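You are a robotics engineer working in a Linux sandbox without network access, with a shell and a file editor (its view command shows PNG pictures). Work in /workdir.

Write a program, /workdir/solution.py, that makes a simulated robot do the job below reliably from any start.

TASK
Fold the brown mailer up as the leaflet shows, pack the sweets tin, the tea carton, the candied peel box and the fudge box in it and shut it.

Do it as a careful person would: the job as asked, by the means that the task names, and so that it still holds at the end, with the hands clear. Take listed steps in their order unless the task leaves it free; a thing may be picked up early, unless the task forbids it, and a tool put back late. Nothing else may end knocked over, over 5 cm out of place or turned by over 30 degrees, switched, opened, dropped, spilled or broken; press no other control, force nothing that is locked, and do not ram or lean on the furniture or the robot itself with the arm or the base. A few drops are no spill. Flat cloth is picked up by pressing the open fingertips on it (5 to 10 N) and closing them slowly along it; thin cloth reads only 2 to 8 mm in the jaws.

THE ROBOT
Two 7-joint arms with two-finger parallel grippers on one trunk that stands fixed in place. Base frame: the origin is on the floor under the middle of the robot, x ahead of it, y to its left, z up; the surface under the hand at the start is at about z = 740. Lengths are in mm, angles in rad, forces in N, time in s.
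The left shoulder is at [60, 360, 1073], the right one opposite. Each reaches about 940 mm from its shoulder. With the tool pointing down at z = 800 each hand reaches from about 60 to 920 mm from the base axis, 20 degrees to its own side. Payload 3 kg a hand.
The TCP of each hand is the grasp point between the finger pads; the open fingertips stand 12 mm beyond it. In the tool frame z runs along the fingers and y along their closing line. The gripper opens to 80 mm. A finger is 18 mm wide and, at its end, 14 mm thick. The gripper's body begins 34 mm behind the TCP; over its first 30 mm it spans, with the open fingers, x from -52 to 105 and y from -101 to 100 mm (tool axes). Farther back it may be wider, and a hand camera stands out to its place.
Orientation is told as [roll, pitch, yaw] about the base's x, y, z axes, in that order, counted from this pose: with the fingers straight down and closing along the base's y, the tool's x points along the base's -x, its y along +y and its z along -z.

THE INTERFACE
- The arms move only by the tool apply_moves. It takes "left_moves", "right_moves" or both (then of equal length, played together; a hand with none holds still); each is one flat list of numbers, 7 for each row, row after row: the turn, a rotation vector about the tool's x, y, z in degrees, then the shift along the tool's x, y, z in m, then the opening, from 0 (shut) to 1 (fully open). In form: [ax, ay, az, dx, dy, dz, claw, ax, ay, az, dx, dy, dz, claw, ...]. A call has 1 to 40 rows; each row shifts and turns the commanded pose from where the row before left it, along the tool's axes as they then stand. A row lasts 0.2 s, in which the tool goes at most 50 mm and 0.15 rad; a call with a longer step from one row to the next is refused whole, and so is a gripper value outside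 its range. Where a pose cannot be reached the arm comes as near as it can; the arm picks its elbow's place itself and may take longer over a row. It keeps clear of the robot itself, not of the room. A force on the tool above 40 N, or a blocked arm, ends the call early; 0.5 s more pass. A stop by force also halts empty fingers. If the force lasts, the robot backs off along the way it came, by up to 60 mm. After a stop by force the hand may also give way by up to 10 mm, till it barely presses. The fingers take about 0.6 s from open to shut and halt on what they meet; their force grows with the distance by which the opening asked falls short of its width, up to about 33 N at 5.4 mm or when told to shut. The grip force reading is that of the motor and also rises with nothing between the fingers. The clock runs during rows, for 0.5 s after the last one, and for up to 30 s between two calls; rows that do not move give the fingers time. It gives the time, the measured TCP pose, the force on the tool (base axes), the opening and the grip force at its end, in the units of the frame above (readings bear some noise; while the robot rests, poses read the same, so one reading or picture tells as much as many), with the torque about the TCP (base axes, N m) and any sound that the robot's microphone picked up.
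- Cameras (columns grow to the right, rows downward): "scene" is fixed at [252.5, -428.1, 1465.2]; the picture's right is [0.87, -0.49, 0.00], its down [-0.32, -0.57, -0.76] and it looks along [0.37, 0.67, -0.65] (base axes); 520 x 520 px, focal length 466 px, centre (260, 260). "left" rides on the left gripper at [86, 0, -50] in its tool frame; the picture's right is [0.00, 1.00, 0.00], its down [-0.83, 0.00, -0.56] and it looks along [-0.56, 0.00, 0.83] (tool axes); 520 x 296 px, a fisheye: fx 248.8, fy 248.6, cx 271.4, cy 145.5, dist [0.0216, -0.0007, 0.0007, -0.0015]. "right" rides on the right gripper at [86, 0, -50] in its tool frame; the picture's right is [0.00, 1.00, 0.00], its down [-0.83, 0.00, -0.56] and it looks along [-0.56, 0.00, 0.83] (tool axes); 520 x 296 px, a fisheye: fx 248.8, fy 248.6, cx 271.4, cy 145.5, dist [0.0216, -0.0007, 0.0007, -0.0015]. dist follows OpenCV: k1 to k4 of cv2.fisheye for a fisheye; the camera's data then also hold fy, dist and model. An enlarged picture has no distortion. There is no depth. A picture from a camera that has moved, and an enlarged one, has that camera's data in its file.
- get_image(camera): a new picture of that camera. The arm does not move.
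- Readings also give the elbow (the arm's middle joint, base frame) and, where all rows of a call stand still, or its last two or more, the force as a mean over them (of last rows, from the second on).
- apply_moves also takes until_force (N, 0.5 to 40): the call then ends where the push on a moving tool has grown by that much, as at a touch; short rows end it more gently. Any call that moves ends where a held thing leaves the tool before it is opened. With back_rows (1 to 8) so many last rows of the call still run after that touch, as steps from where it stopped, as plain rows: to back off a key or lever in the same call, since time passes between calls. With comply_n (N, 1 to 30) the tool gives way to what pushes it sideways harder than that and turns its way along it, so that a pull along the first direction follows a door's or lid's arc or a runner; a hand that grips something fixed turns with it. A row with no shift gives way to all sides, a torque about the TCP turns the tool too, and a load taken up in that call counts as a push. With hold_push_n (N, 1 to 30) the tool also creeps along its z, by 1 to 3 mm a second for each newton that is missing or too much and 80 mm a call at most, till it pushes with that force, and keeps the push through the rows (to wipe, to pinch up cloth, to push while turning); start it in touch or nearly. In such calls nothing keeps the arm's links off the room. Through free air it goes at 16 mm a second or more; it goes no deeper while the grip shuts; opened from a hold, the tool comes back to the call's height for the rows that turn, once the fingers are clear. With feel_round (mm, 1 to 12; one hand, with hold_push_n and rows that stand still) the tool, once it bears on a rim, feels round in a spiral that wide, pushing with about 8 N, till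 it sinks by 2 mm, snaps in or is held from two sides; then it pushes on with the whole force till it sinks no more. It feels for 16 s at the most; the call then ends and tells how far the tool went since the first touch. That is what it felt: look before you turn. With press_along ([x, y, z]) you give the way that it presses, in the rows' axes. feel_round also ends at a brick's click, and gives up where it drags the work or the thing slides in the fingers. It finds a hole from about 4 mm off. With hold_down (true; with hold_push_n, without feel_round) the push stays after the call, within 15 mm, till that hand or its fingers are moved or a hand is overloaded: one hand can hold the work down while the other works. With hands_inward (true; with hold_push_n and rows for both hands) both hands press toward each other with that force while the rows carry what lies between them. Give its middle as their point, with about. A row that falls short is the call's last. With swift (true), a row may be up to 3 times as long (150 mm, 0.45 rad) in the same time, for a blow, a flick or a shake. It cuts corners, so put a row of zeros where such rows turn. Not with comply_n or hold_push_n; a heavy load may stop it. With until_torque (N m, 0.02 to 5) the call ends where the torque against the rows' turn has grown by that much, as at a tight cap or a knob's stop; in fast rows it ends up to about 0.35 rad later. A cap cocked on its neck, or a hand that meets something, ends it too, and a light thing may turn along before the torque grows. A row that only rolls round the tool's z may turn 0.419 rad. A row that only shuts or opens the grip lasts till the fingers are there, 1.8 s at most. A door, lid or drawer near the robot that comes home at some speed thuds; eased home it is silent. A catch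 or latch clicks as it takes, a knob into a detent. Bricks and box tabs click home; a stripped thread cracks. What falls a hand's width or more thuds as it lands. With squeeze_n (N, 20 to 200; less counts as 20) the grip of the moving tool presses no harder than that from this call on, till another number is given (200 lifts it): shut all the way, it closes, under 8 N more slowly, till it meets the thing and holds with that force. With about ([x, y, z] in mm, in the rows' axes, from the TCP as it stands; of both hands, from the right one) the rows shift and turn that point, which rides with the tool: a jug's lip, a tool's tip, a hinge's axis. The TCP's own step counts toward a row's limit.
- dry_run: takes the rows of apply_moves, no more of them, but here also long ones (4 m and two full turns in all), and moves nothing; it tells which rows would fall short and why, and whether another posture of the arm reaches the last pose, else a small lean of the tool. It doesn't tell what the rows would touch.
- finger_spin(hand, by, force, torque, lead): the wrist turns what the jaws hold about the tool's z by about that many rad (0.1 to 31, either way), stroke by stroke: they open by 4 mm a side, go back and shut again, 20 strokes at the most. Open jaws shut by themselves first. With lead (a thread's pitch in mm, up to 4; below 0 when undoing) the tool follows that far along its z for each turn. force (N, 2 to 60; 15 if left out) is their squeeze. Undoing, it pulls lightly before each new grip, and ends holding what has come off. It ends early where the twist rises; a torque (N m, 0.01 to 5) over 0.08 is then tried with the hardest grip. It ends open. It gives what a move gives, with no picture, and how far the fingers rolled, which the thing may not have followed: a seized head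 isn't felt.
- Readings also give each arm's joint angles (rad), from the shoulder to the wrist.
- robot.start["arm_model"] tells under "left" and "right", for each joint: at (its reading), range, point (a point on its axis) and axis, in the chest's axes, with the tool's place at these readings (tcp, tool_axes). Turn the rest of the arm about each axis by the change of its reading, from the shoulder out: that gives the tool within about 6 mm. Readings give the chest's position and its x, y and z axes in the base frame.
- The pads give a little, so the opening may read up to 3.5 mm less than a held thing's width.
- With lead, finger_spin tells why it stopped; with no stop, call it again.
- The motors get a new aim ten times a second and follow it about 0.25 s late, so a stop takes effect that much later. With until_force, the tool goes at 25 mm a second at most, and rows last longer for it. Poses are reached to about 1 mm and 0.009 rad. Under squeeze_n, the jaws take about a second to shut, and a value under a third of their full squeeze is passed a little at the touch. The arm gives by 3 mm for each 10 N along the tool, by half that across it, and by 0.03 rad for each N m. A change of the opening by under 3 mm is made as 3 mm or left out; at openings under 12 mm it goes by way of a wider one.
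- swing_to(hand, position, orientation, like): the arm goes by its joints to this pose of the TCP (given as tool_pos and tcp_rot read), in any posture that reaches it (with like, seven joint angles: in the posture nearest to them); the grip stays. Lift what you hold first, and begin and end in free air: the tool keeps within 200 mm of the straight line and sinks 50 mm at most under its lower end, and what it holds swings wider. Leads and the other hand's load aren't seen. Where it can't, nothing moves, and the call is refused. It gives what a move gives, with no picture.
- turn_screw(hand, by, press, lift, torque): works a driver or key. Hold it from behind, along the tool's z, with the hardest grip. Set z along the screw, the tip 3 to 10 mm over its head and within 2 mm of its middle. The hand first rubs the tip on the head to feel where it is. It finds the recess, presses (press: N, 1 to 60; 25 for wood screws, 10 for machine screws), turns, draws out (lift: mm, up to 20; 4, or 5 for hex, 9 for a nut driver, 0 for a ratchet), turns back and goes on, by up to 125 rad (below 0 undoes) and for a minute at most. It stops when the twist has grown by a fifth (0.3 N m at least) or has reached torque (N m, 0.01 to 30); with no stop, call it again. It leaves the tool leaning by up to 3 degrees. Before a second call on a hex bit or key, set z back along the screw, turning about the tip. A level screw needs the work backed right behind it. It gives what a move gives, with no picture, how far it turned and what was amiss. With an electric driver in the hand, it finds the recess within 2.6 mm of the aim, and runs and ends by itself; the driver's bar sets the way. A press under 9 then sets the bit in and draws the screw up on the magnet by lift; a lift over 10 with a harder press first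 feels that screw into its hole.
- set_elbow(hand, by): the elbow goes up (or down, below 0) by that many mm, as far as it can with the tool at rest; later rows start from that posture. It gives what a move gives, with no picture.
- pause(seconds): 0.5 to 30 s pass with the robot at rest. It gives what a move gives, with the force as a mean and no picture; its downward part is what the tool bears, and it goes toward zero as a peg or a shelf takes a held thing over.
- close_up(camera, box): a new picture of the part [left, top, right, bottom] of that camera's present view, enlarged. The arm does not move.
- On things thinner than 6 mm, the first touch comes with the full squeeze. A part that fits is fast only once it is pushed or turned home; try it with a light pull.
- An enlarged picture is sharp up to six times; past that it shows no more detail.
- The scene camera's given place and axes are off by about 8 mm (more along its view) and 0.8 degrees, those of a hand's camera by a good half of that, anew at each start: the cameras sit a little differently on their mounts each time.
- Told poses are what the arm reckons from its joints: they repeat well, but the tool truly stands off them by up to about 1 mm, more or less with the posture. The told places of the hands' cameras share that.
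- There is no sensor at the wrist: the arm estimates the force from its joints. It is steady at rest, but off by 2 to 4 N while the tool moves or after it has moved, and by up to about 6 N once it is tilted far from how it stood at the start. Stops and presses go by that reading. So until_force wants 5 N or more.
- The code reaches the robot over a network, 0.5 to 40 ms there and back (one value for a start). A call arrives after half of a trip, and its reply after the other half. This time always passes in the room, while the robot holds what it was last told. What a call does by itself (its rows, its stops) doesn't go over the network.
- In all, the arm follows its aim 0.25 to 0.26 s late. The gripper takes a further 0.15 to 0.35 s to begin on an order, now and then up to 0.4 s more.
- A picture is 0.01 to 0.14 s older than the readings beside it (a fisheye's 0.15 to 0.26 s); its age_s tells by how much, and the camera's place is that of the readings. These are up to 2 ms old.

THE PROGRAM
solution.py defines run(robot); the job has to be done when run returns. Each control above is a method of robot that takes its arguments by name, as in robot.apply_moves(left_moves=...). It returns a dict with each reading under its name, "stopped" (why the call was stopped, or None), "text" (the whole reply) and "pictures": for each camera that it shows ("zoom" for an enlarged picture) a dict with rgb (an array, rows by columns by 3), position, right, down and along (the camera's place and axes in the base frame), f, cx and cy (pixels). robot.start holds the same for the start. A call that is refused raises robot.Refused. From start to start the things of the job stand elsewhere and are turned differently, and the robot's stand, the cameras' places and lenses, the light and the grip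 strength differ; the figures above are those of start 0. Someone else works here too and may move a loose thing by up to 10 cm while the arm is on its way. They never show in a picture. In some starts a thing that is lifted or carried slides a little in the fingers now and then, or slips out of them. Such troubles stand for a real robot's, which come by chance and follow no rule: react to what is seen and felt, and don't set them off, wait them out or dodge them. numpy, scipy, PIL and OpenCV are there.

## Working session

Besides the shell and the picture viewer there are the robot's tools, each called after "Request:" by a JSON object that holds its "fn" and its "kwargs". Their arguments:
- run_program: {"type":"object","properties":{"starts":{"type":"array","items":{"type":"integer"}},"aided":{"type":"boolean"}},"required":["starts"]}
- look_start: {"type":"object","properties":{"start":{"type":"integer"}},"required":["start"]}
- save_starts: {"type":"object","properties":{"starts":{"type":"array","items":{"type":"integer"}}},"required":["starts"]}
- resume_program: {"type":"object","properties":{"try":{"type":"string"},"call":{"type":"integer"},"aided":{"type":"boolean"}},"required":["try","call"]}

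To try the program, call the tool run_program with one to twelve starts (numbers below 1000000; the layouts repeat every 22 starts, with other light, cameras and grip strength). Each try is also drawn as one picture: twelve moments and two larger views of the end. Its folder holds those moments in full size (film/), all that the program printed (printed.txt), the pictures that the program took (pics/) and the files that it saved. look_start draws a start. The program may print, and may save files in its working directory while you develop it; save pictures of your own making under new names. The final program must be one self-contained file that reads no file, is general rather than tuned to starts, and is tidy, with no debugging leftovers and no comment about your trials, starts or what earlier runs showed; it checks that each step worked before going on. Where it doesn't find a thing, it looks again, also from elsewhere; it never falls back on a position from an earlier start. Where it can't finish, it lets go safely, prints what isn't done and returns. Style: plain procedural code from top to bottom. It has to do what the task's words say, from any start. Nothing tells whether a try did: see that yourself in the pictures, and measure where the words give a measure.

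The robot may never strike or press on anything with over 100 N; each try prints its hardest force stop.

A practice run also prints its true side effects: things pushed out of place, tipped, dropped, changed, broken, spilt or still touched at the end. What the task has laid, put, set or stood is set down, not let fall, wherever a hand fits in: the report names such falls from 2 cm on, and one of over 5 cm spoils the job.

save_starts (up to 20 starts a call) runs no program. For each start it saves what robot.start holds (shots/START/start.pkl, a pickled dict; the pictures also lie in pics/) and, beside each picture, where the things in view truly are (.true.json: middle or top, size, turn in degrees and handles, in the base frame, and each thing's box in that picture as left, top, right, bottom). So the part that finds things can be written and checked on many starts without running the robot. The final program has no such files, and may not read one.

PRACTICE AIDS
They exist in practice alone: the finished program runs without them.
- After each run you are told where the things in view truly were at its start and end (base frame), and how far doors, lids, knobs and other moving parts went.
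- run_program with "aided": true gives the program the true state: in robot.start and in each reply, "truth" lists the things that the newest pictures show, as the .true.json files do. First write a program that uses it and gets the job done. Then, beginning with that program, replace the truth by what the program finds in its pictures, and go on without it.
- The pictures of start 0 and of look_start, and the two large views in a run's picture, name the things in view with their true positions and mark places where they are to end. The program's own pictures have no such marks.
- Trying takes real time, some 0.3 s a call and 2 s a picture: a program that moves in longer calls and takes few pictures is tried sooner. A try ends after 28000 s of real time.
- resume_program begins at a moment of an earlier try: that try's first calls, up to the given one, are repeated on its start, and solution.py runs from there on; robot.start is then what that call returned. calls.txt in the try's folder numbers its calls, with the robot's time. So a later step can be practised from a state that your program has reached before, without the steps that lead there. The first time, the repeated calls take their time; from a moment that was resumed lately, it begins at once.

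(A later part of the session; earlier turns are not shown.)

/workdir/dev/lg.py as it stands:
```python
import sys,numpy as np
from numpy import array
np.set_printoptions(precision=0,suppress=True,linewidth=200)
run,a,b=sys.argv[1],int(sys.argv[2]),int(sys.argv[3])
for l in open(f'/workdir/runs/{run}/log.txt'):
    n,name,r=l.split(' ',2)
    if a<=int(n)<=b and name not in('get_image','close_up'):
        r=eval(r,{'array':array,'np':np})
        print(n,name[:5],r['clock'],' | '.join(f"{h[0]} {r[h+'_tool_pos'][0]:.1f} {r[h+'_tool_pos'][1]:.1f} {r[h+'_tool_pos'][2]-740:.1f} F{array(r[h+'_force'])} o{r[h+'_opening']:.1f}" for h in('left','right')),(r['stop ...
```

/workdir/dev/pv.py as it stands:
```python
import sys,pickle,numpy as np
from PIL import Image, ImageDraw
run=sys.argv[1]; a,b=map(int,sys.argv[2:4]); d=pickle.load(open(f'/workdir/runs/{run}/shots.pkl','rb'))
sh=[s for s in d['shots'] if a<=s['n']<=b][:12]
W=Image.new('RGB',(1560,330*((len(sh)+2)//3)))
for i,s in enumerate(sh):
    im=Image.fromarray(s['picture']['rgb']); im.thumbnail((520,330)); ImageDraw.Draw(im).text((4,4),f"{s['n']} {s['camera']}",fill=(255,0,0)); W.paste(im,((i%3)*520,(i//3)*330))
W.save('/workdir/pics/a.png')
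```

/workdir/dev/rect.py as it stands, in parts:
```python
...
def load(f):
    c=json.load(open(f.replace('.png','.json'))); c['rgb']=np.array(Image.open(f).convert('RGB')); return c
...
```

Request:
{"fn": "run_program", "kwargs": {"starts": [56,60,57,51], "aided": true}}

```text
start 56: the program ran to its end; ended at 1126 s after 611 calls; force stops 0; side effects: none; picture: runs/111_start56/film.png
truly, at the start (base frame, mm): brown mailer middle [552.0, -346.0, 741.0], turned -137.0 degrees; sweets tin middle [700.0, -66.0, 750.0], turned 157.0 degrees; brown mailer inside top [555.0, -349.0, 743.0], turned -137.0 degrees; tea carton middle [766.0, 4.0, 750.0], turned -50.0 degrees; candied peel box middle [863.0, -293.0, 749.0], turned 97.0 degrees; fudge box middle [846.0, -113.0, 750.0], turned -148.0 degrees; brown mailer right front ear middle [406.0, -359.0, 741.0], turned to -0.0 degrees (shut 90.0, open 0.0); brown mailer right outer wall middle [460.0, -431.0, 741.0], turned to -0.0 degrees (shut 90.0, open 0.0); brown mailer right wall top middle [435.0, -454.0, 741.0], turned to 0.0 degrees (shut 90.0, open 0.0); brown mailer front wall middle [491.0, -280.0, 741.0], turned to 0.0 degrees (shut 90.0, open 0.0); brown mailer right inner wall middle [410.0, -477.0, 741.0], turned to 0.0 degrees (shut 90.0, open 0.0); brown mailer right back ear middle [527.0, -490.0, 741.0], turned to 0.0 degrees (shut 90.0, open 0.0); brown mailer back wall middle [614.0, -413.0, 741.0], turned to -0.0 degrees (shut 90.0, open 0.0); holder side middle [273.0, -535.0, 766.0], turned -135.0 degrees; holder side middle [240.0, -502.0, 766.0], turned -135.0 degrees; holder side middle [305.0, -567.0, 766.0], turned -135.0 degrees
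truly, at the end (base frame, mm): brown mailer middle [604.0, -214.0, 741.0], turned -115.0 degrees; brown mailer right wall top middle [567.0, -296.0, 805.0], turned to 79.5 degrees (shut 90.0, open 0.0); brown mailer right outer wall middle [565.0, -299.0, 773.0], turned to 89.7 degrees (shut 90.0, open 0.0); brown mailer right lid wing middle [571.0, -286.0, 780.0], turned to 95.8 degrees (shut 90.0, open 0.0); brown mailer right inner wall middle [568.0, -292.0, 775.0], turned to 99.7 degrees (shut 90.0, open 0.0); brown mailer lid middle [604.0, -214.0, 803.0], turned to 90.3 degrees (shut 90.0, open 0.0); brown mailer tuck flap middle [553.0, -190.0, 773.0], turned to 89.3 degrees (shut 90.0, open 0.0); brown mailer front wall middle [550.0, -189.0, 773.0], turned to 89.2 degrees (shut 90.0, open 0.0); holder side middle [305.0, -567.0, 766.0], turned -135.0 degrees; holder side middle [273.0, -535.0, 766.0], turned -135.0 degrees; brown mailer back wall middle [657.0, -238.0, 773.0], turned to 91.2 degrees (shut 90.0, open 0.0); holder side middle [240.0, -502.0, 766.0], turned -135.0 degrees; brown mailer left wall top middle [642.0, -132.0, 805.0], turned to 76.6 degrees (shut 90.0, open 0.0); napkin middle [470.0, -694.0, 757.0], its own corners [[465.0, -715.0, 740.0], [431.0, -789.0, 768.0], [324.0, -690.0, 741.0], [465.0, -580.0, 741.0]], 32% lying open; brown mailer left inner wall middle [640.0, -135.0, 775.0], turned to 102.5 degrees (shut 90.0, open 0.0); brown mailer left outer wall middle [643.0, -129.0, 773.0], turned to 89.7 degrees (shut 90.0, open 0.0)
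truly, parts that move: brown mailer right front ear turns from 90 (shut) to 0 (open) degrees: -0 at the start, -28.9 to 153.8 on the way, 89.5 at the end; brown mailer right outer wall turns from 90 (shut) to 0 (open) degrees: -0 at the start, -0.1 to 90.4 on the way, 89.7 at the end; brown mailer right wall top turns from 90 (shut) to 0 (open) degrees: 0 at the start, -0.5 to 98.2 on the way, 79.5 at the end; brown mailer front wall turns from 90 (shut) to 0 (open) degrees: 0 at the start, 0 to 147.3 on the way, 89.2 at the end; brown mailer right inner wall turns from 90 (shut) to 0 (open) degrees: 0 at the start, 0 to 110.7 on the way, 99.7 at the end; brown mailer right back ear turns from 90 (shut) to 0 (open) degrees: 0 at the start, -5 to 134.8 on the way, 89.5 at the end; brown mailer back wall turns from 90 (shut) to 0 (open) degrees: -0 at the start, -0 to 138 on the way, 91.2 at the end; brown mailer left front ear turns from 90 (shut) to 0 (open) degrees: -0 at the start, -28.9 to 139.9 on the way, 89.5 at the end
[11] survey (552.9,-343.1,-137.2)   | off -2.6,-1.5,-0.2 {'swe': (702, -63, -22), 'tea': (766, 7, -49), 'can': (862, -290, 96), 'fud': (848, -110, 32)}
--0@11 [32] q0.79 [ 489. -298. -134.]   | off -2.0,-1.1,0.1
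[57] q0.79 85    | off -2.5,-1.0,-0.3
--1@57 [74] q0.64 [ 533. -299.  -62.]   | off -1.1,1.7,-0.1
[96] q0.69 19    | off -1.7,-2.9,0.3 tilt 18
--2@96 [113] q0.76 [ 512. -280. -118.]   | off -1.9,-3.5,0.4 tilt 19
[136] q0.80 78    | off -1.4,-0.7,0.4
--3@136 [166] q0.79 68 78    | off -1.0,-0.8,0.2
[189] q0.77 72 68    | off -0.8,-0.8,0.3 lfe!79
[213] q0.77 74 78    | off -0.8,-0.7,0.2
--4@213 While moving the mailer: the left fingers stand 0.0 mm apart.
[229] q0.76 [ 563. -282. -103.]   | off -1.3,0.9,0.5
[256] q0.63 78 88    | off -1.5,0.7,-0.1
--5@256 [292] q0.71 90  c2  | off -2.8,1.6,0.3
--6@292 [328] q0.70 90  c2  | off -2.7,1.2,0.4
--7@328 While packing the sweets tin: a finger has met something.
[465] q0.68 [ 555. -307. -100.] c2  | off -2.2,0.7,-0.4
--8@465 [482] q0.66 [ 496. -346.  -92.]   | off -1.9,1.0,-0.0
[507] q0.70 96    | off -2.0,1.8,-0.2
--9@507 [524] q0.69 [ 475. -347.  -91.]   | off -2.6,1.8,0.2
[551] q0.70 92    | off -2.5,1.0,-0.0
--10@551 [568] q0.70 [ 594. -206. -115.]   | off -1.4,0.1,0.3
[587] q0.72 47    | off -1.6,-0.2,-0.1
--11@587    STOP 598 apply_moves stopped in row 23 (right hand): the held thing left the tool; the commanded pose is now th
[611] q0.75 86 87    | off -2.9,-0.3,0.6
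The mailer is folded, packed and shut.
real 2077 cpu 166 clock 1126.1

start 60: the program ran to its end; ended at 1102 s after 620 calls; force stops 0; side effects: none; picture: runs/111_start60/film.png
truly, at the start (base frame, mm): brown mailer middle [589.0, -349.0, 741.0], turned -165.0 degrees; sweets tin middle [840.0, -138.0, 750.0], turned -135.0 degrees; brown mailer inside top [590.0, -353.0, 743.0], turned -165.0 degrees; tea carton middle [869.0, -42.0, 750.0], turned 133.0 degrees; candied peel box middle [749.0, -11.0, 749.0], turned -108.0 degrees; fudge box middle [843.0, -251.0, 750.0], turned 144.0 degrees; brown mailer right back ear middle [499.0, -465.0, 741.0], turned to 0.0 degrees (shut 90.0, open 0.0); brown mailer right outer wall middle [468.0, -381.0, 741.0], turned to -0.0 degrees (shut 90.0, open 0.0); brown mailer right wall top middle [434.0, -390.0, 741.0], turned to 0.0 degrees (shut 90.0, open 0.0); brown mailer back wall middle [612.0, -437.0, 741.0], turned to -0.0 degrees (shut 90.0, open 0.0); brown mailer right lid wing middle [533.0, -550.0, 741.0], turned to 0.0 degrees (shut 90.0, open 0.0); brown mailer right inner wall middle [401.0, -399.0, 741.0], turned to 0.0 degrees (shut 90.0, open 0.0); brown mailer lid middle [634.0, -523.0, 741.0], turned to -0.0 degrees (shut 90.0, open 0.0); holder side middle [341.0, -532.0, 766.0], turned -135.0 degrees; brown mailer right front ear middle [454.0, -292.0, 741.0], turned to -0.0 degrees (shut 90.0, open 0.0); holder side middle [308.0, -499.0, 766.0], turned -135.0 degrees
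truly, at the end (base frame, mm): brown mailer middle [584.0, -226.0, 741.0], turned -117.0 degrees; brown mailer left wall top middle [625.0, -146.0, 805.0], turned to 77.7 degrees (shut 90.0, open 0.0); brown mailer right wall top middle [542.0, -307.0, 805.0], turned to 79.4 degrees (shut 90.0, open 0.0); brown mailer right front ear middle [513.0, -291.0, 772.0], turned to 89.5 degrees (shut 90.0, open 0.0); brown mailer left outer wall middle [626.0, -143.0, 773.0], turned to 89.7 degrees (shut 90.0, open 0.0); brown mailer right outer wall middle [541.0, -309.0, 773.0], turned to 89.7 degrees (shut 90.0, open 0.0); brown mailer left inner wall middle [623.0, -150.0, 775.0], turned to 101.5 degrees (shut 90.0, open 0.0); brown mailer left lid wing middle [620.0, -156.0, 780.0], turned to 96.2 degrees (shut 90.0, open 0.0); brown mailer right inner wall middle [544.0, -303.0, 775.0], turned to 99.8 degrees (shut 90.0, open 0.0); holder side middle [308.0, -499.0, 766.0], turned -135.0 degrees; holder side middle [341.0, -532.0, 766.0], turned -135.0 degrees; holder side middle [276.0, -467.0, 766.0], turned -135.0 degrees; brown mailer lid middle [584.0, -226.0, 803.0], turned to 90.5 degrees (shut 90.0, open 0.0); brown mailer tuck flap middle [533.0, -201.0, 773.0], turned to 89.1 degrees (shut 90.0, open 0.0); brown mailer front wall middle [531.0, -199.0, 773.0], turned to 89.2 degrees (shut 90.0, open 0.0); brown mailer back wall middle [635.0, -253.0, 773.0], turned to 91.2 degrees (shut 90.0, open 0.0)
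truly, parts that move: brown mailer right back ear turns from 90 (shut) to 0 (open) degrees: 0 at the start, -6.1 to 131.8 on the way, 89.5 at the end; brown mailer right outer wall turns from 90 (shut) to 0 (open) degrees: -0 at the start, -0 to 90.4 on the way, 89.7 at the end; brown mailer right wall top turns from 90 (shut) to 0 (open) degrees: 0 at the start, -0.3 to 98.2 on the way, 79.4 at the end; brown mailer back wall turns from 90 (shut) to 0 (open) degrees: -0 at the start, -0 to 138.7 on the way, 91.2 at the end; brown mailer right lid wing turns from 90 (shut) to 0 (open) degrees: 0 at the start, 0 to 163.9 on the way, 93.6 at the end; brown mailer right inner wall turns from 90 (shut) to 0 (open) degrees: 0 at the start, 0 to 105 on the way, 99.8 at the end; brown mailer lid turns from 90 (shut) to 0 (open) degrees: -0 at the start, -1.5 to 90.5 on the way, 90.5 at the end; brown mailer right front ear turns from 90 (shut) to 0 (open) degrees: -0 at the start, -29 to 144.9 on the way, 89.5 at the end
[13] survey (587.5,-348.8,-165.2)   | off 1.4,-0.6,-0.2 {'swe': (839, -138, 45), 'tea': (868, -42, -47), 'can': (748, -13, 72), 'fud': (841, -251, -36)}
[35] q0.82 [ 590. -344. -164.]   | off 1.3,-0.8,0.2
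--0@35 [57] q0.78 [ 530. -258. -135.]   | off 0.8,-1.1,0.5
[82] q0.71 84    | off 0.8,-0.5,-0.1
--1@82 [99] q0.72 [ 510. -318.  -63.]   | off -0.2,-0.8,0.2
[121] q0.71 18    | off 0.2,-3.8,0.1 tilt 18
--2@121 [138] q0.74 [ 529. -279. -119.]   | off -0.4,-3.8,0.0 tilt 19
[161] q0.78 78    | off 0.7,-0.4,-0.3
--3@161 [178] q0.78 [ 586. -259.  -80.]   | off 0.9,-1.1,-0.4
[204] q0.76 73 79    | off 1.3,-1.6,0.5
--4@204 [221] q0.78 [ 606. -320.  -81.]   | off 0.9,-0.8,0.4
[248] q0.75 76 86    | off 0.5,-0.7,0.1
--5@248 [265] q0.71 [ 569. -260.  -64.]   | off 0.3,-0.4,0.2
[301] q0.63 90  c2  | off -0.3,0.0,0.5
--6@301 [337] q0.63 90  c2  | off -0.0,-1.2,0.6
--7@337 [474] q0.64 [ 544. -278.  -63.] c2  | off -0.7,-0.4,0.4
--8@474 [492] q0.66 [ 564. -279.  -86.]   | off 0.2,-0.8,-0.2
[517] q0.68 98    | off 0.0,-0.8,0.4
--9@517 [534] q0.68 [ 523. -302.  -85.]   | off -0.2,-0.3,-0.1
[560] q0.69 94    | off -0.1,-0.5,0.0
--10@560 [577] q0.70 [ 580. -224. -117.]   | off 0.5,0.0,0.3
[597] q0.66 52    | off 1.0,-0.5,-0.1
--11@597 [620] q0.64 84 90    | off 1.4,-0.9,-0.2
The mailer is folded, packed and shut.
real 2115 cpu 169 clock 1102.3

start 57: the program ran to its end; ended at 1008 s after 586 calls; force stops 0; side effects: linen napkin was pushed out of place; picture: runs/111_start57/film.png
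truly, at the start (base frame, mm): brown mailer middle [443.0, 171.0, 741.0], turned -153.0 degrees; sweets tin middle [317.0, 517.0, 750.0], turned -66.0 degrees; brown mailer inside top [445.0, 168.0, 743.0], turned -153.0 degrees; tea carton middle [555.0, 521.0, 750.0], turned 147.0 degrees; candied peel box middle [560.0, 403.0, 749.0], turned 128.0 degrees; fudge box middle [401.0, 422.0, 750.0], turned -80.0 degrees; brown mailer back wall middle [484.0, 90.0, 742.0], turned to 0.3 degrees (shut 90.0, open 0.0); brown mailer lid middle [524.0, 11.0, 743.0], turned to 1.0 degrees (shut 90.0, open 0.0); brown mailer left back ear middle [587.0, 144.0, 742.0], turned to 0.0 degrees (shut 90.0, open 0.0); brown mailer left lid wing middle [618.0, 58.0, 743.0], turned to -0.0 degrees (shut 90.0, open 0.0); brown mailer left outer wall middle [554.0, 228.0, 742.0], turned to 0.3 degrees (shut 90.0, open 0.0); brown mailer right back ear middle [380.0, 39.0, 742.0], turned to -0.0 degrees (shut 90.0, open 0.0); brown mailer right lid wing middle [430.0, -37.0, 743.0], turned to -0.0 degrees (shut 90.0, open 0.0); brown mailer tuck flap middle [563.0, -65.0, 745.0], turned to 0.2 degrees (shut 90.0, open 0.0); brown mailer left wall top middle [585.0, 244.0, 742.0], turned to 0.0 degrees (shut 90.0, open 0.0); brown mailer right outer wall middle [331.0, 115.0, 742.0], turned to 0.4 degrees (shut 90.0, open 0.0)
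truly, at the end (base frame, mm): brown mailer left wall top middle [473.0, 201.0, 805.0], turned to 78.0 degrees (shut 90.0, open 0.0); brown mailer right wall top middle [496.0, 22.0, 805.0], turned to 79.0 degrees (shut 90.0, open 0.0); holder side middle [367.0, -185.0, 766.0], turned -90.0 degrees; brown mailer left outer wall middle [472.0, 204.0, 773.0], turned to 89.7 degrees (shut 90.0, open 0.0); brown mailer right front ear middle [463.0, 18.0, 772.0], turned to 89.5 degrees (shut 90.0, open 0.0); brown mailer left inner wall middle [473.0, 197.0, 775.0], turned to 101.2 degrees (shut 90.0, open 0.0); brown mailer right outer wall middle [497.0, 19.0, 773.0], turned to 89.7 degrees (shut 90.0, open 0.0); brown mailer right lid wing middle [495.0, 32.0, 779.0], turned to 92.7 degrees (shut 90.0, open 0.0); brown mailer right inner wall middle [496.0, 26.0, 775.0], turned to 100.3 degrees (shut 90.0, open 0.0); holder side middle [321.0, -185.0, 766.0], turned -90.0 degrees; napkin middle [606.0, -231.0, 756.0], its own corners [[632.0, -243.0, 741.0], [668.0, -305.0, 763.0], [447.0, -270.0, 741.0], [563.0, -127.0, 749.0]], 29% lying open; brown mailer lid middle [485.0, 112.0, 803.0], turned to 90.5 degrees (shut 90.0, open 0.0); holder side middle [275.0, -185.0, 766.0], turned -90.0 degrees; brown mailer tuck flap middle [429.0, 104.0, 773.0], turned to 89.1 degrees (shut 90.0, open 0.0); brown mailer front wall middle [426.0, 104.0, 773.0], turned to 89.2 degrees (shut 90.0, open 0.0); brown mailer back wall middle [542.0, 119.0, 773.0], turned to 91.2 degrees (shut 90.0, open 0.0)
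truly, parts that move: brown mailer back wall turns from 90 (shut) to 0 (open) degrees: 0.3 at the start, -0 to 138.1 on the way, 91.2 at the end; brown mailer lid turns from 90 (shut) to 0 (open) degrees: 1 at the start, -1.4 to 90.6 on the way, 90.5 at the end; brown mailer left back ear turns from 90 (shut) to 0 (open) degrees: 0 at the start, -5.3 to 135 on the way, 89.5 at the end; brown mailer left lid wing turns from 90 (shut) to 0 (open) degrees: -0 at the start, -0 to 167.6 on the way, 97.5 at the end; brown mailer left outer wall turns from 90 (shut) to 0 (open) degrees: 0.3 at the start, -0 to 90.4 on the way, 89.7 at the end; brown mailer right back ear turns from 90 (shut) to 0 (open) degrees: -0 at the start, -5.3 to 129.3 on the way, 89.5 at the end; brown mailer right lid wing turns from 90 (shut) to 0 (open) degrees: -0 at the start, -0 to 162.6 on the way, 92.7 at the end; brown mailer tuck flap turns from 90 (shut) to 0 (open) degrees: 0.2 at the start, -2.2 to 114.5 on the way, 89.1 at the end
[13] survey (443.5,170.0,-153.2)   | off -0.0,1.1,-0.2 {'swe': (319, 515, 114), 'tea': (558, 520, 146), 'can': (561, 401, 126), 'fud': (404, 420, 99)}
[35] q0.77 [ 451.  155. -147.]   | off 0.6,0.7,0.4
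[57] q0.79 [ 450.  157. -147.]   | off 1.8,0.5,-0.2
--0@57 [78] q0.73 [ 373.  166. -129.]   | off 1.5,0.2,-0.5
[99] q0.67 [311. 185. -91.]   | off 2.0,-0.7,-0.5
[126] q0.73 86    | off 2.1,-0.3,-0.1
--1@126 [148] q0.71 17    | off 1.6,-2.5,-0.1 tilt 17
--2@148 [172] q0.79 78    | off 2.7,-0.0,-0.3
--3@172 [190] q0.63 [ 512.  145. -105.]   | off 2.8,0.1,-0.5
[218] q0.75 75 81    | off 2.4,0.6,0.2
--4@218 [244] q0.73 74 83    | off 2.8,0.7,-0.4
--5@244 [281] q0.73 90  c2  | off 1.7,0.3,-0.3
--6@281 [299] q0.64 [474. 167. -81.]   | off 2.8,-0.2,-0.3
[330] q0.74 90  c2  | off 2.6,0.6,-0.4
--7@330 While packing the fudge box: it does not lie as it did.
While packing the candied peel box: it does not lie as it did.
   STOP 374 apply_moves stopped in row 6 (left hand): the held thing left the tool; the commanded pose is now the 
While packing the fudge box: stopped in row 6 (left hand): the held thing left the tool.
[384] q0.72 [471. 166. -81.] c2  | off 3.2,0.6,-0.4
REFUSED swing_to it found no way there; nothing moved
REFUSED swing_to it found no way there; nothing moved
[475] q0.71 [471. 167. -81.] c2  | off 2.2,0.5,-0.2
--8@475 [492] q0.68 [471. 106. -81.]   | off 2.1,0.1,-0.4
[517] q0.69 100    | off 2.5,0.5,-0.4
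--9@517 [542] q0.69 93    | off 2.0,0.5,0.0
--10@542 [560] q0.73 44    | off 2.4,-0.0,0.4
--11@560    STOP 571 apply_moves stopped in row 21 (left hand): the held thing left the tool; the commanded pose is now the
[584] q0.63 91 90    | off 2.9,-0.7,-0.5
The mailer is folded, packed and shut.
real 1973 cpu 117 clock 1007.8

start 51: the program ran to its end; ended at 783 s after 452 calls; force stops 0; side effects: none; picture: runs/111_start51/film.png
truly, at the start (base frame, mm): brown mailer middle [670.0, 107.0, 741.0], turned 20.0 degrees; sweets tin middle [488.0, 434.0, 750.0], turned 136.0 degrees; brown mailer inside top [668.0, 111.0, 743.0], turned 20.0 degrees; tea carton middle [794.0, 498.0, 750.0], turned 18.0 degrees; candied peel box middle [626.0, 460.0, 749.0], turned -33.0 degrees; fudge box middle [758.0, 399.0, 750.0], turned -88.0 degrees; brown mailer front wall middle [701.0, 22.0, 741.0], turned to 0.0 degrees (shut 90.0, open 0.0); brown mailer left front ear middle [592.0, -17.0, 741.0], turned to -0.0 degrees (shut 90.0, open 0.0); brown mailer left outer wall middle [552.0, 63.0, 741.0], turned to -0.0 degrees (shut 90.0, open 0.0); brown mailer left wall top middle [520.0, 51.0, 741.0], turned to 0.0 degrees (shut 90.0, open 0.0); brown mailer right front ear middle [809.0, 64.0, 741.0], turned to -0.0 degrees (shut 90.0, open 0.0); brown mailer left inner wall middle [488.0, 39.0, 741.0], turned to 0.0 degrees (shut 90.0, open 0.0); brown mailer back wall middle [638.0, 192.0, 741.0], turned to -0.0 degrees (shut 90.0, open 0.0); brown mailer left back ear middle [530.0, 150.0, 741.0], turned to 0.0 degrees (shut 90.0, open 0.0); brown mailer right outer wall middle [787.0, 150.0, 741.0], turned to -0.0 degrees (shut 90.0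, open 0.0); brown mailer right wall top middle [819.0, 162.0, 741.0], turned to 0.0 degrees (shut 90.0, open 0.0)
truly, at the end (base frame, mm): brown mailer middle [519.0, 7.0, 741.0], turned -90.0 degrees; holder side middle [475.0, -235.0, 766.0], turned -90.0 degrees; holder side middle [521.0, -235.0, 766.0], turned -90.0 degrees; brown mailer left wall top middle [518.0, 97.0, 805.0], turned to 81.7 degrees (shut 90.0, open 0.0); brown mailer right wall top middle [519.0, -84.0, 805.0], turned to 80.3 degrees (shut 90.0, open 0.0); holder side middle [567.0, -235.0, 766.0], turned -90.0 degrees; brown mailer left outer wall middle [518.0, 100.0, 773.0], turned to 89.6 degrees (shut 90.0, open 0.0); brown mailer right outer wall middle [519.0, -87.0, 773.0], turned to 89.6 degrees (shut 90.0, open 0.0); brown mailer left inner wall middle [518.0, 93.0, 774.0], turned to 97.6 degrees (shut 90.0, open 0.0); brown mailer right lid wing middle [520.0, -74.0, 779.0], turned to 93.2 degrees (shut 90.0, open 0.0); brown mailer right inner wall middle [519.0, -80.0, 775.0], turned to 99.0 degrees (shut 90.0, open 0.0); brown mailer lid middle [519.0, 7.0, 802.0], turned to 91.1 degrees (shut 90.0, open 0.0); brown mailer front wall middle [459.0, 6.0, 773.0], turned to 89.2 degrees (shut 90.0, open 0.0); brown mailer tuck flap middle [462.0, 6.0, 772.0], turned to 88.5 degrees (shut 90.0, open 0.0); brown mailer back wall middle [577.0, 7.0, 773.0], turned to 91.2 degrees (shut 90.0, open 0.0); napkin holder middle [603.0, -470.0, 747.0], turned -90.0 degrees
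truly, parts that move: brown mailer front wall turns from 90 (shut) to 0 (open) degrees: 0 at the start, 0 to 147.6 on the way, 89.2 at the end; brown mailer left front ear turns from 90 (shut) to 0 (open) degrees: -0 at the start, -30 to 145 on the way, 89.5 at the end; brown mailer left outer wall turns from 90 (shut) to 0 (open) degrees: -0 at the start, -0 to 90.4 on the way, 89.6 at the end; brown mailer left wall top turns from 90 (shut) to 0 (open) degrees: 0 at the start, -0.3 to 97.2 on the way, 81.7 at the end; brown mailer right front ear turns from 90 (shut) to 0 (open) degrees: -0 at the start, -30 to 140.5 on the way, 89.5 at the end; brown mailer left inner wall turns from 90 (shut) to 0 (open) degrees: 0 at the start, 0 to 98.8 on the way, 97.6 at the end; brown mailer back wall turns from 90 (shut) to 0 (open) degrees: -0 at the start, -0 to 137.7 on the way, 91.2 at the end; brown mailer left back ear turns from 90 (shut) to 0 (open) degrees: 0 at the start, -4.7 to 135.5 on the way, 89.5 at the end
[11] survey (669.9,103.8,20.0)   | off -1.2,-3.0,-0.0 {'swe': (490, 433, 137), 'tea': (798, 497, 21), 'can': (628, 458, 147), 'fud': (759, 396, 92)}
--0@11 [32] q0.78 [598.  94. -15.]   | off 1.0,-2.1,-0.4
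[53] q0.80 [511. 125. -91.]   | off 2.6,-0.2,-0.6
[80] q0.74 86    | off 2.0,-0.5,-0.3
--1@80 [102] q0.78 19    | off 2.7,-2.4,-0.4 tilt 18
--2@102 [125] q0.74 78    | off 2.1,-0.0,-0.4
--3@125 [151] q0.75 74 84    | off 2.3,0.6,0.2
--4@151 [177] q0.73 75 82    | off 2.9,0.6,-0.4
--5@177 [213] q0.70 90  c2  | off 2.2,0.1,-0.1
--6@213 [244] q0.76 90  c2  | off 2.3,0.8,-0.3
--7@244 [338] q0.69 [510. 124. -89.] c2  | off 1.9,0.2,-0.4
--8@338 [357] q0.68 [510.   3. -89.]   | off 2.6,0.8,-0.4
[382] q0.68 100    | off 2.8,0.2,-0.4
--9@382    STOP 395 apply_moves stopped in row 5 (right hand): the held thing left the tool; the commanded pose is now the
[408] q0.68 94    | off 1.9,0.2,-0.3
--10@408 [428] q0.65 50    | off 2.0,0.5,-0.8
--11@428    STOP 439 apply_moves stopped in row 22 (right hand): the held thing left the tool; the commanded pose is now th
[452] q0.63 87 90    | off 3.0,-0.6,0.3
The mailer is folded, packed and shut.
real 1515 cpu 86 clock 783.3
```

```bash
cd /workdir; python3 dev/lg.py 111_start57 14 52; python3 dev/pv.py 111_start57 1 60; python3 - <<'E'
import pickle
d=pickle.load(open('/workdir/runs/111_start57/shots.pkl','rb'))
for t in d['start']['truth']:
    if 'napkin' in t['name']: print(0,{k:v for k,v in t.items() if k!='box'})
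last=None
for s in d['shots']:
    for t in s['truth'] or []:
        if t['name']=='napkin':
            k=(t['centre'],t.get('corners'))
            if k!=last: print(s['n'],{k:v for k,v in t.items() if k not in('box','name')})
            last=k
E
```

```text
14 swing 20.9 l 573.0 238.3 97.4 F[3. 0. 0.] o79.9 | r 457.8 -69.2 242.1 F[ 2.  1. -1.] o79.9  
15 pause 21.9 l 572.9 238.7 97.4 F[3. 0. 1.] o79.9 | r 457.8 -69.1 242.2 F[ 2.  1. -1.] o79.9  
18 apply 23.2 l 572.7 238.7 22.6 F[ 3. -0. -0.] o79.9 | r 457.7 -69.1 242.3 F[ 1.  2. -1.] o79.9  
19 apply 24.5 l 572.6 238.6 17.1 F[ 1. -2. 13.] o79.9 | r 457.5 -69.3 242.3 F[1. 1. 0.] o79.9  
20 swing 29.2 l 572.6 238.6 17.1 F[ 1. -2. 14.] o79.9 | r 534.3 -127.4 95.0 F[-0.  1.  0.] o79.9  
21 apply 30.5 l 572.6 238.6 17.1 F[ 1. -2. 14.] o79.9 | r 534.2 -127.5 95.2 F[-0.  1.  0.] o69.8  
22 apply 31.8 l 572.6 238.6 17.1 F[ 2. -2. 13.] o79.9 | r 534.3 -127.8 20.3 F[2. 0. 2.] o69.8  
23 apply 33.1 l 572.6 238.6 17.1 F[ 1. -2. 14.] o79.9 | r 535.1 -126.9 14.3 F[ 0. -1.  8.] o69.8  
24 apply 37.1 l 572.8 239.0 17.1 F[ 2. -1. 13.] o79.9 | r 535.9 -128.0 14.8 F[ 1. -4.  9.] o2.9  
25 apply 39.0 l 572.8 239.1 17.1 F[ 2. -1. 13.] o79.9 | r 534.3 -127.7 22.8 F[-0. -0. -0.] o2.9  
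26 apply 43.0 l 573.3 238.4 17.2 F[ 2. -3. 14.] o79.9 | r 562.2 -193.7 23.4 F[ 0. -0.  2.] o69.8  
27 apply 44.1 l 573.2 238.4 17.2 F[ 3. -3. 13.] o79.9 | r 561.7 -193.7 102.9 F[ 0. -1. -1.] o69.8  
28 apply 45.2 l 572.1 238.5 96.9 F[ 1. -2. -1.] o79.9 | r 562.5 -193.8 102.7 F[-0. -1.  0.] o69.8  
29 swing 48.1 l 531.5 344.3 232.2 F[-1. -1.  0.] o79.9 | r 562.3 -193.6 102.8 F[2. 1. 0.] o69.8  
30 swing 51.9 l 531.9 343.9 231.9 F[-1. -1. -1.] o79.9 | r 391.4 -75.5 231.9 F[-1.  1. -0.] o69.8  
31 apply 53.1 l 531.9 343.9 231.9 F[-0. -1. -1.] o79.9 | r 391.3 -75.5 232.0 F[-1.  1. -0.] o79.6  
32 pause 54.1 l 531.9 343.9 231.9 F[-0. -1. -1.] o79.9 | r 391.4 -75.5 231.9 F[-0.  1. -0.] o79.6  
36 swing 58.8 l 571.3 238.3 96.9 F[ 1. -2. -1.] o79.9 | r 391.2 -75.6 231.9 F[2. 0. 1.] o79.6  
37 pause 59.8 l 571.4 238.7 96.8 F[ 2. -1. -1.] o79.9 | r 391.3 -75.4 231.9 F[2. 0. 1.] o79.6  
40 apply 61.1 l 571.5 238.8 21.7 F[ 2.  1. -0.] o79.9 | r 391.3 -75.5 232.0 F[ 1.  0. -1.] o79.6  
41 apply 62.4 l 571.8 239.3 17.3 F[ 0.  0. 12.] o79.9 | r 391.1 -75.6 232.0 F[ 1. -0. -2.] o79.6  
42 swing 66.1 l 571.8 239.3 17.3 F[ 0.  1. 12.] o79.9 | r 565.9 -130.4 95.2 F[2. 1. 1.] o79.6  
43 apply 67.5 l 571.8 239.3 17.3 F[ 0.  0. 12.] o79.9 | r 565.7 -130.7 95.3 F[2. 1. 1.] o69.8  
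44 apply 68.6 l 571.8 239.3 17.3 F[ 0.  0. 12.] o79.9 | r 565.6 -130.7 20.2 F[0. 0. 0.] o69.8  
45 apply 69.9 l 571.8 239.3 17.3 F[ 1.  1. 12.] o79.9 | r 566.8 -130.4 15.1 F[-2. -4.  9.] o69.5  
46 apply 79.8 l 572.0 239.8 17.3 F[ 1.  1. 13.] o79.9 | r 567.0 -130.0 13.7 F[ 2. -0.  9.] o2.2  
47 apply 81.8 l 572.0 239.8 17.3 F[ 0.  1. 13.] o79.9 | r 565.8 -130.4 22.9 F[ 2.  2. -2.] o2.2  
48 apply 85.3 l 572.0 239.5 17.3 F[ 0.  0. 13.] o79.9 | r 601.1 -179.1 23.2 F[1. 1. 1.] o69.8  
49 apply 86.4 l 572.0 239.5 17.3 F[ 0.  0. 13.] o79.9 | r 600.7 -178.8 103.2 F[0. 0. 0.] o69.8  
50 apply 87.5 l 570.8 239.3 97.0 F[ 1.  0. -1.] o79.9 | r 601.2 -178.3 102.7 F[ 2.  0. -1.] o69.8  
51 swing 90.4 l 545.5 331.0 232.3 F[-0. -3. -1.] o79.9 | r 601.2 -178.3 102.7 F[ 0.  1. -1.] o69.8  
52 swing 94.0 l 545.6 330.5 232.2 F[ 0. -0. -1.] o79.9 | r 400.2 -87.5 232.1 F[2. 0. 1.] o69.8  
11 {'centre': [569.0, -157.0, 758.0], 'corners': [[469.0, -69.0, 748.0], [466.0, -261.0, 741.0], [640.0, -229.0, 749.0], [623.0, -94.0, 746.0]], 'top_z': 800.0, 'own_corners': [[585.0, -177.0, 740.0], [617.0, -251.0, 766.0], [466.0, -261.0, 741.0], [488.0, -81.0, 741.0]], 'lies_open': 0.32}
```

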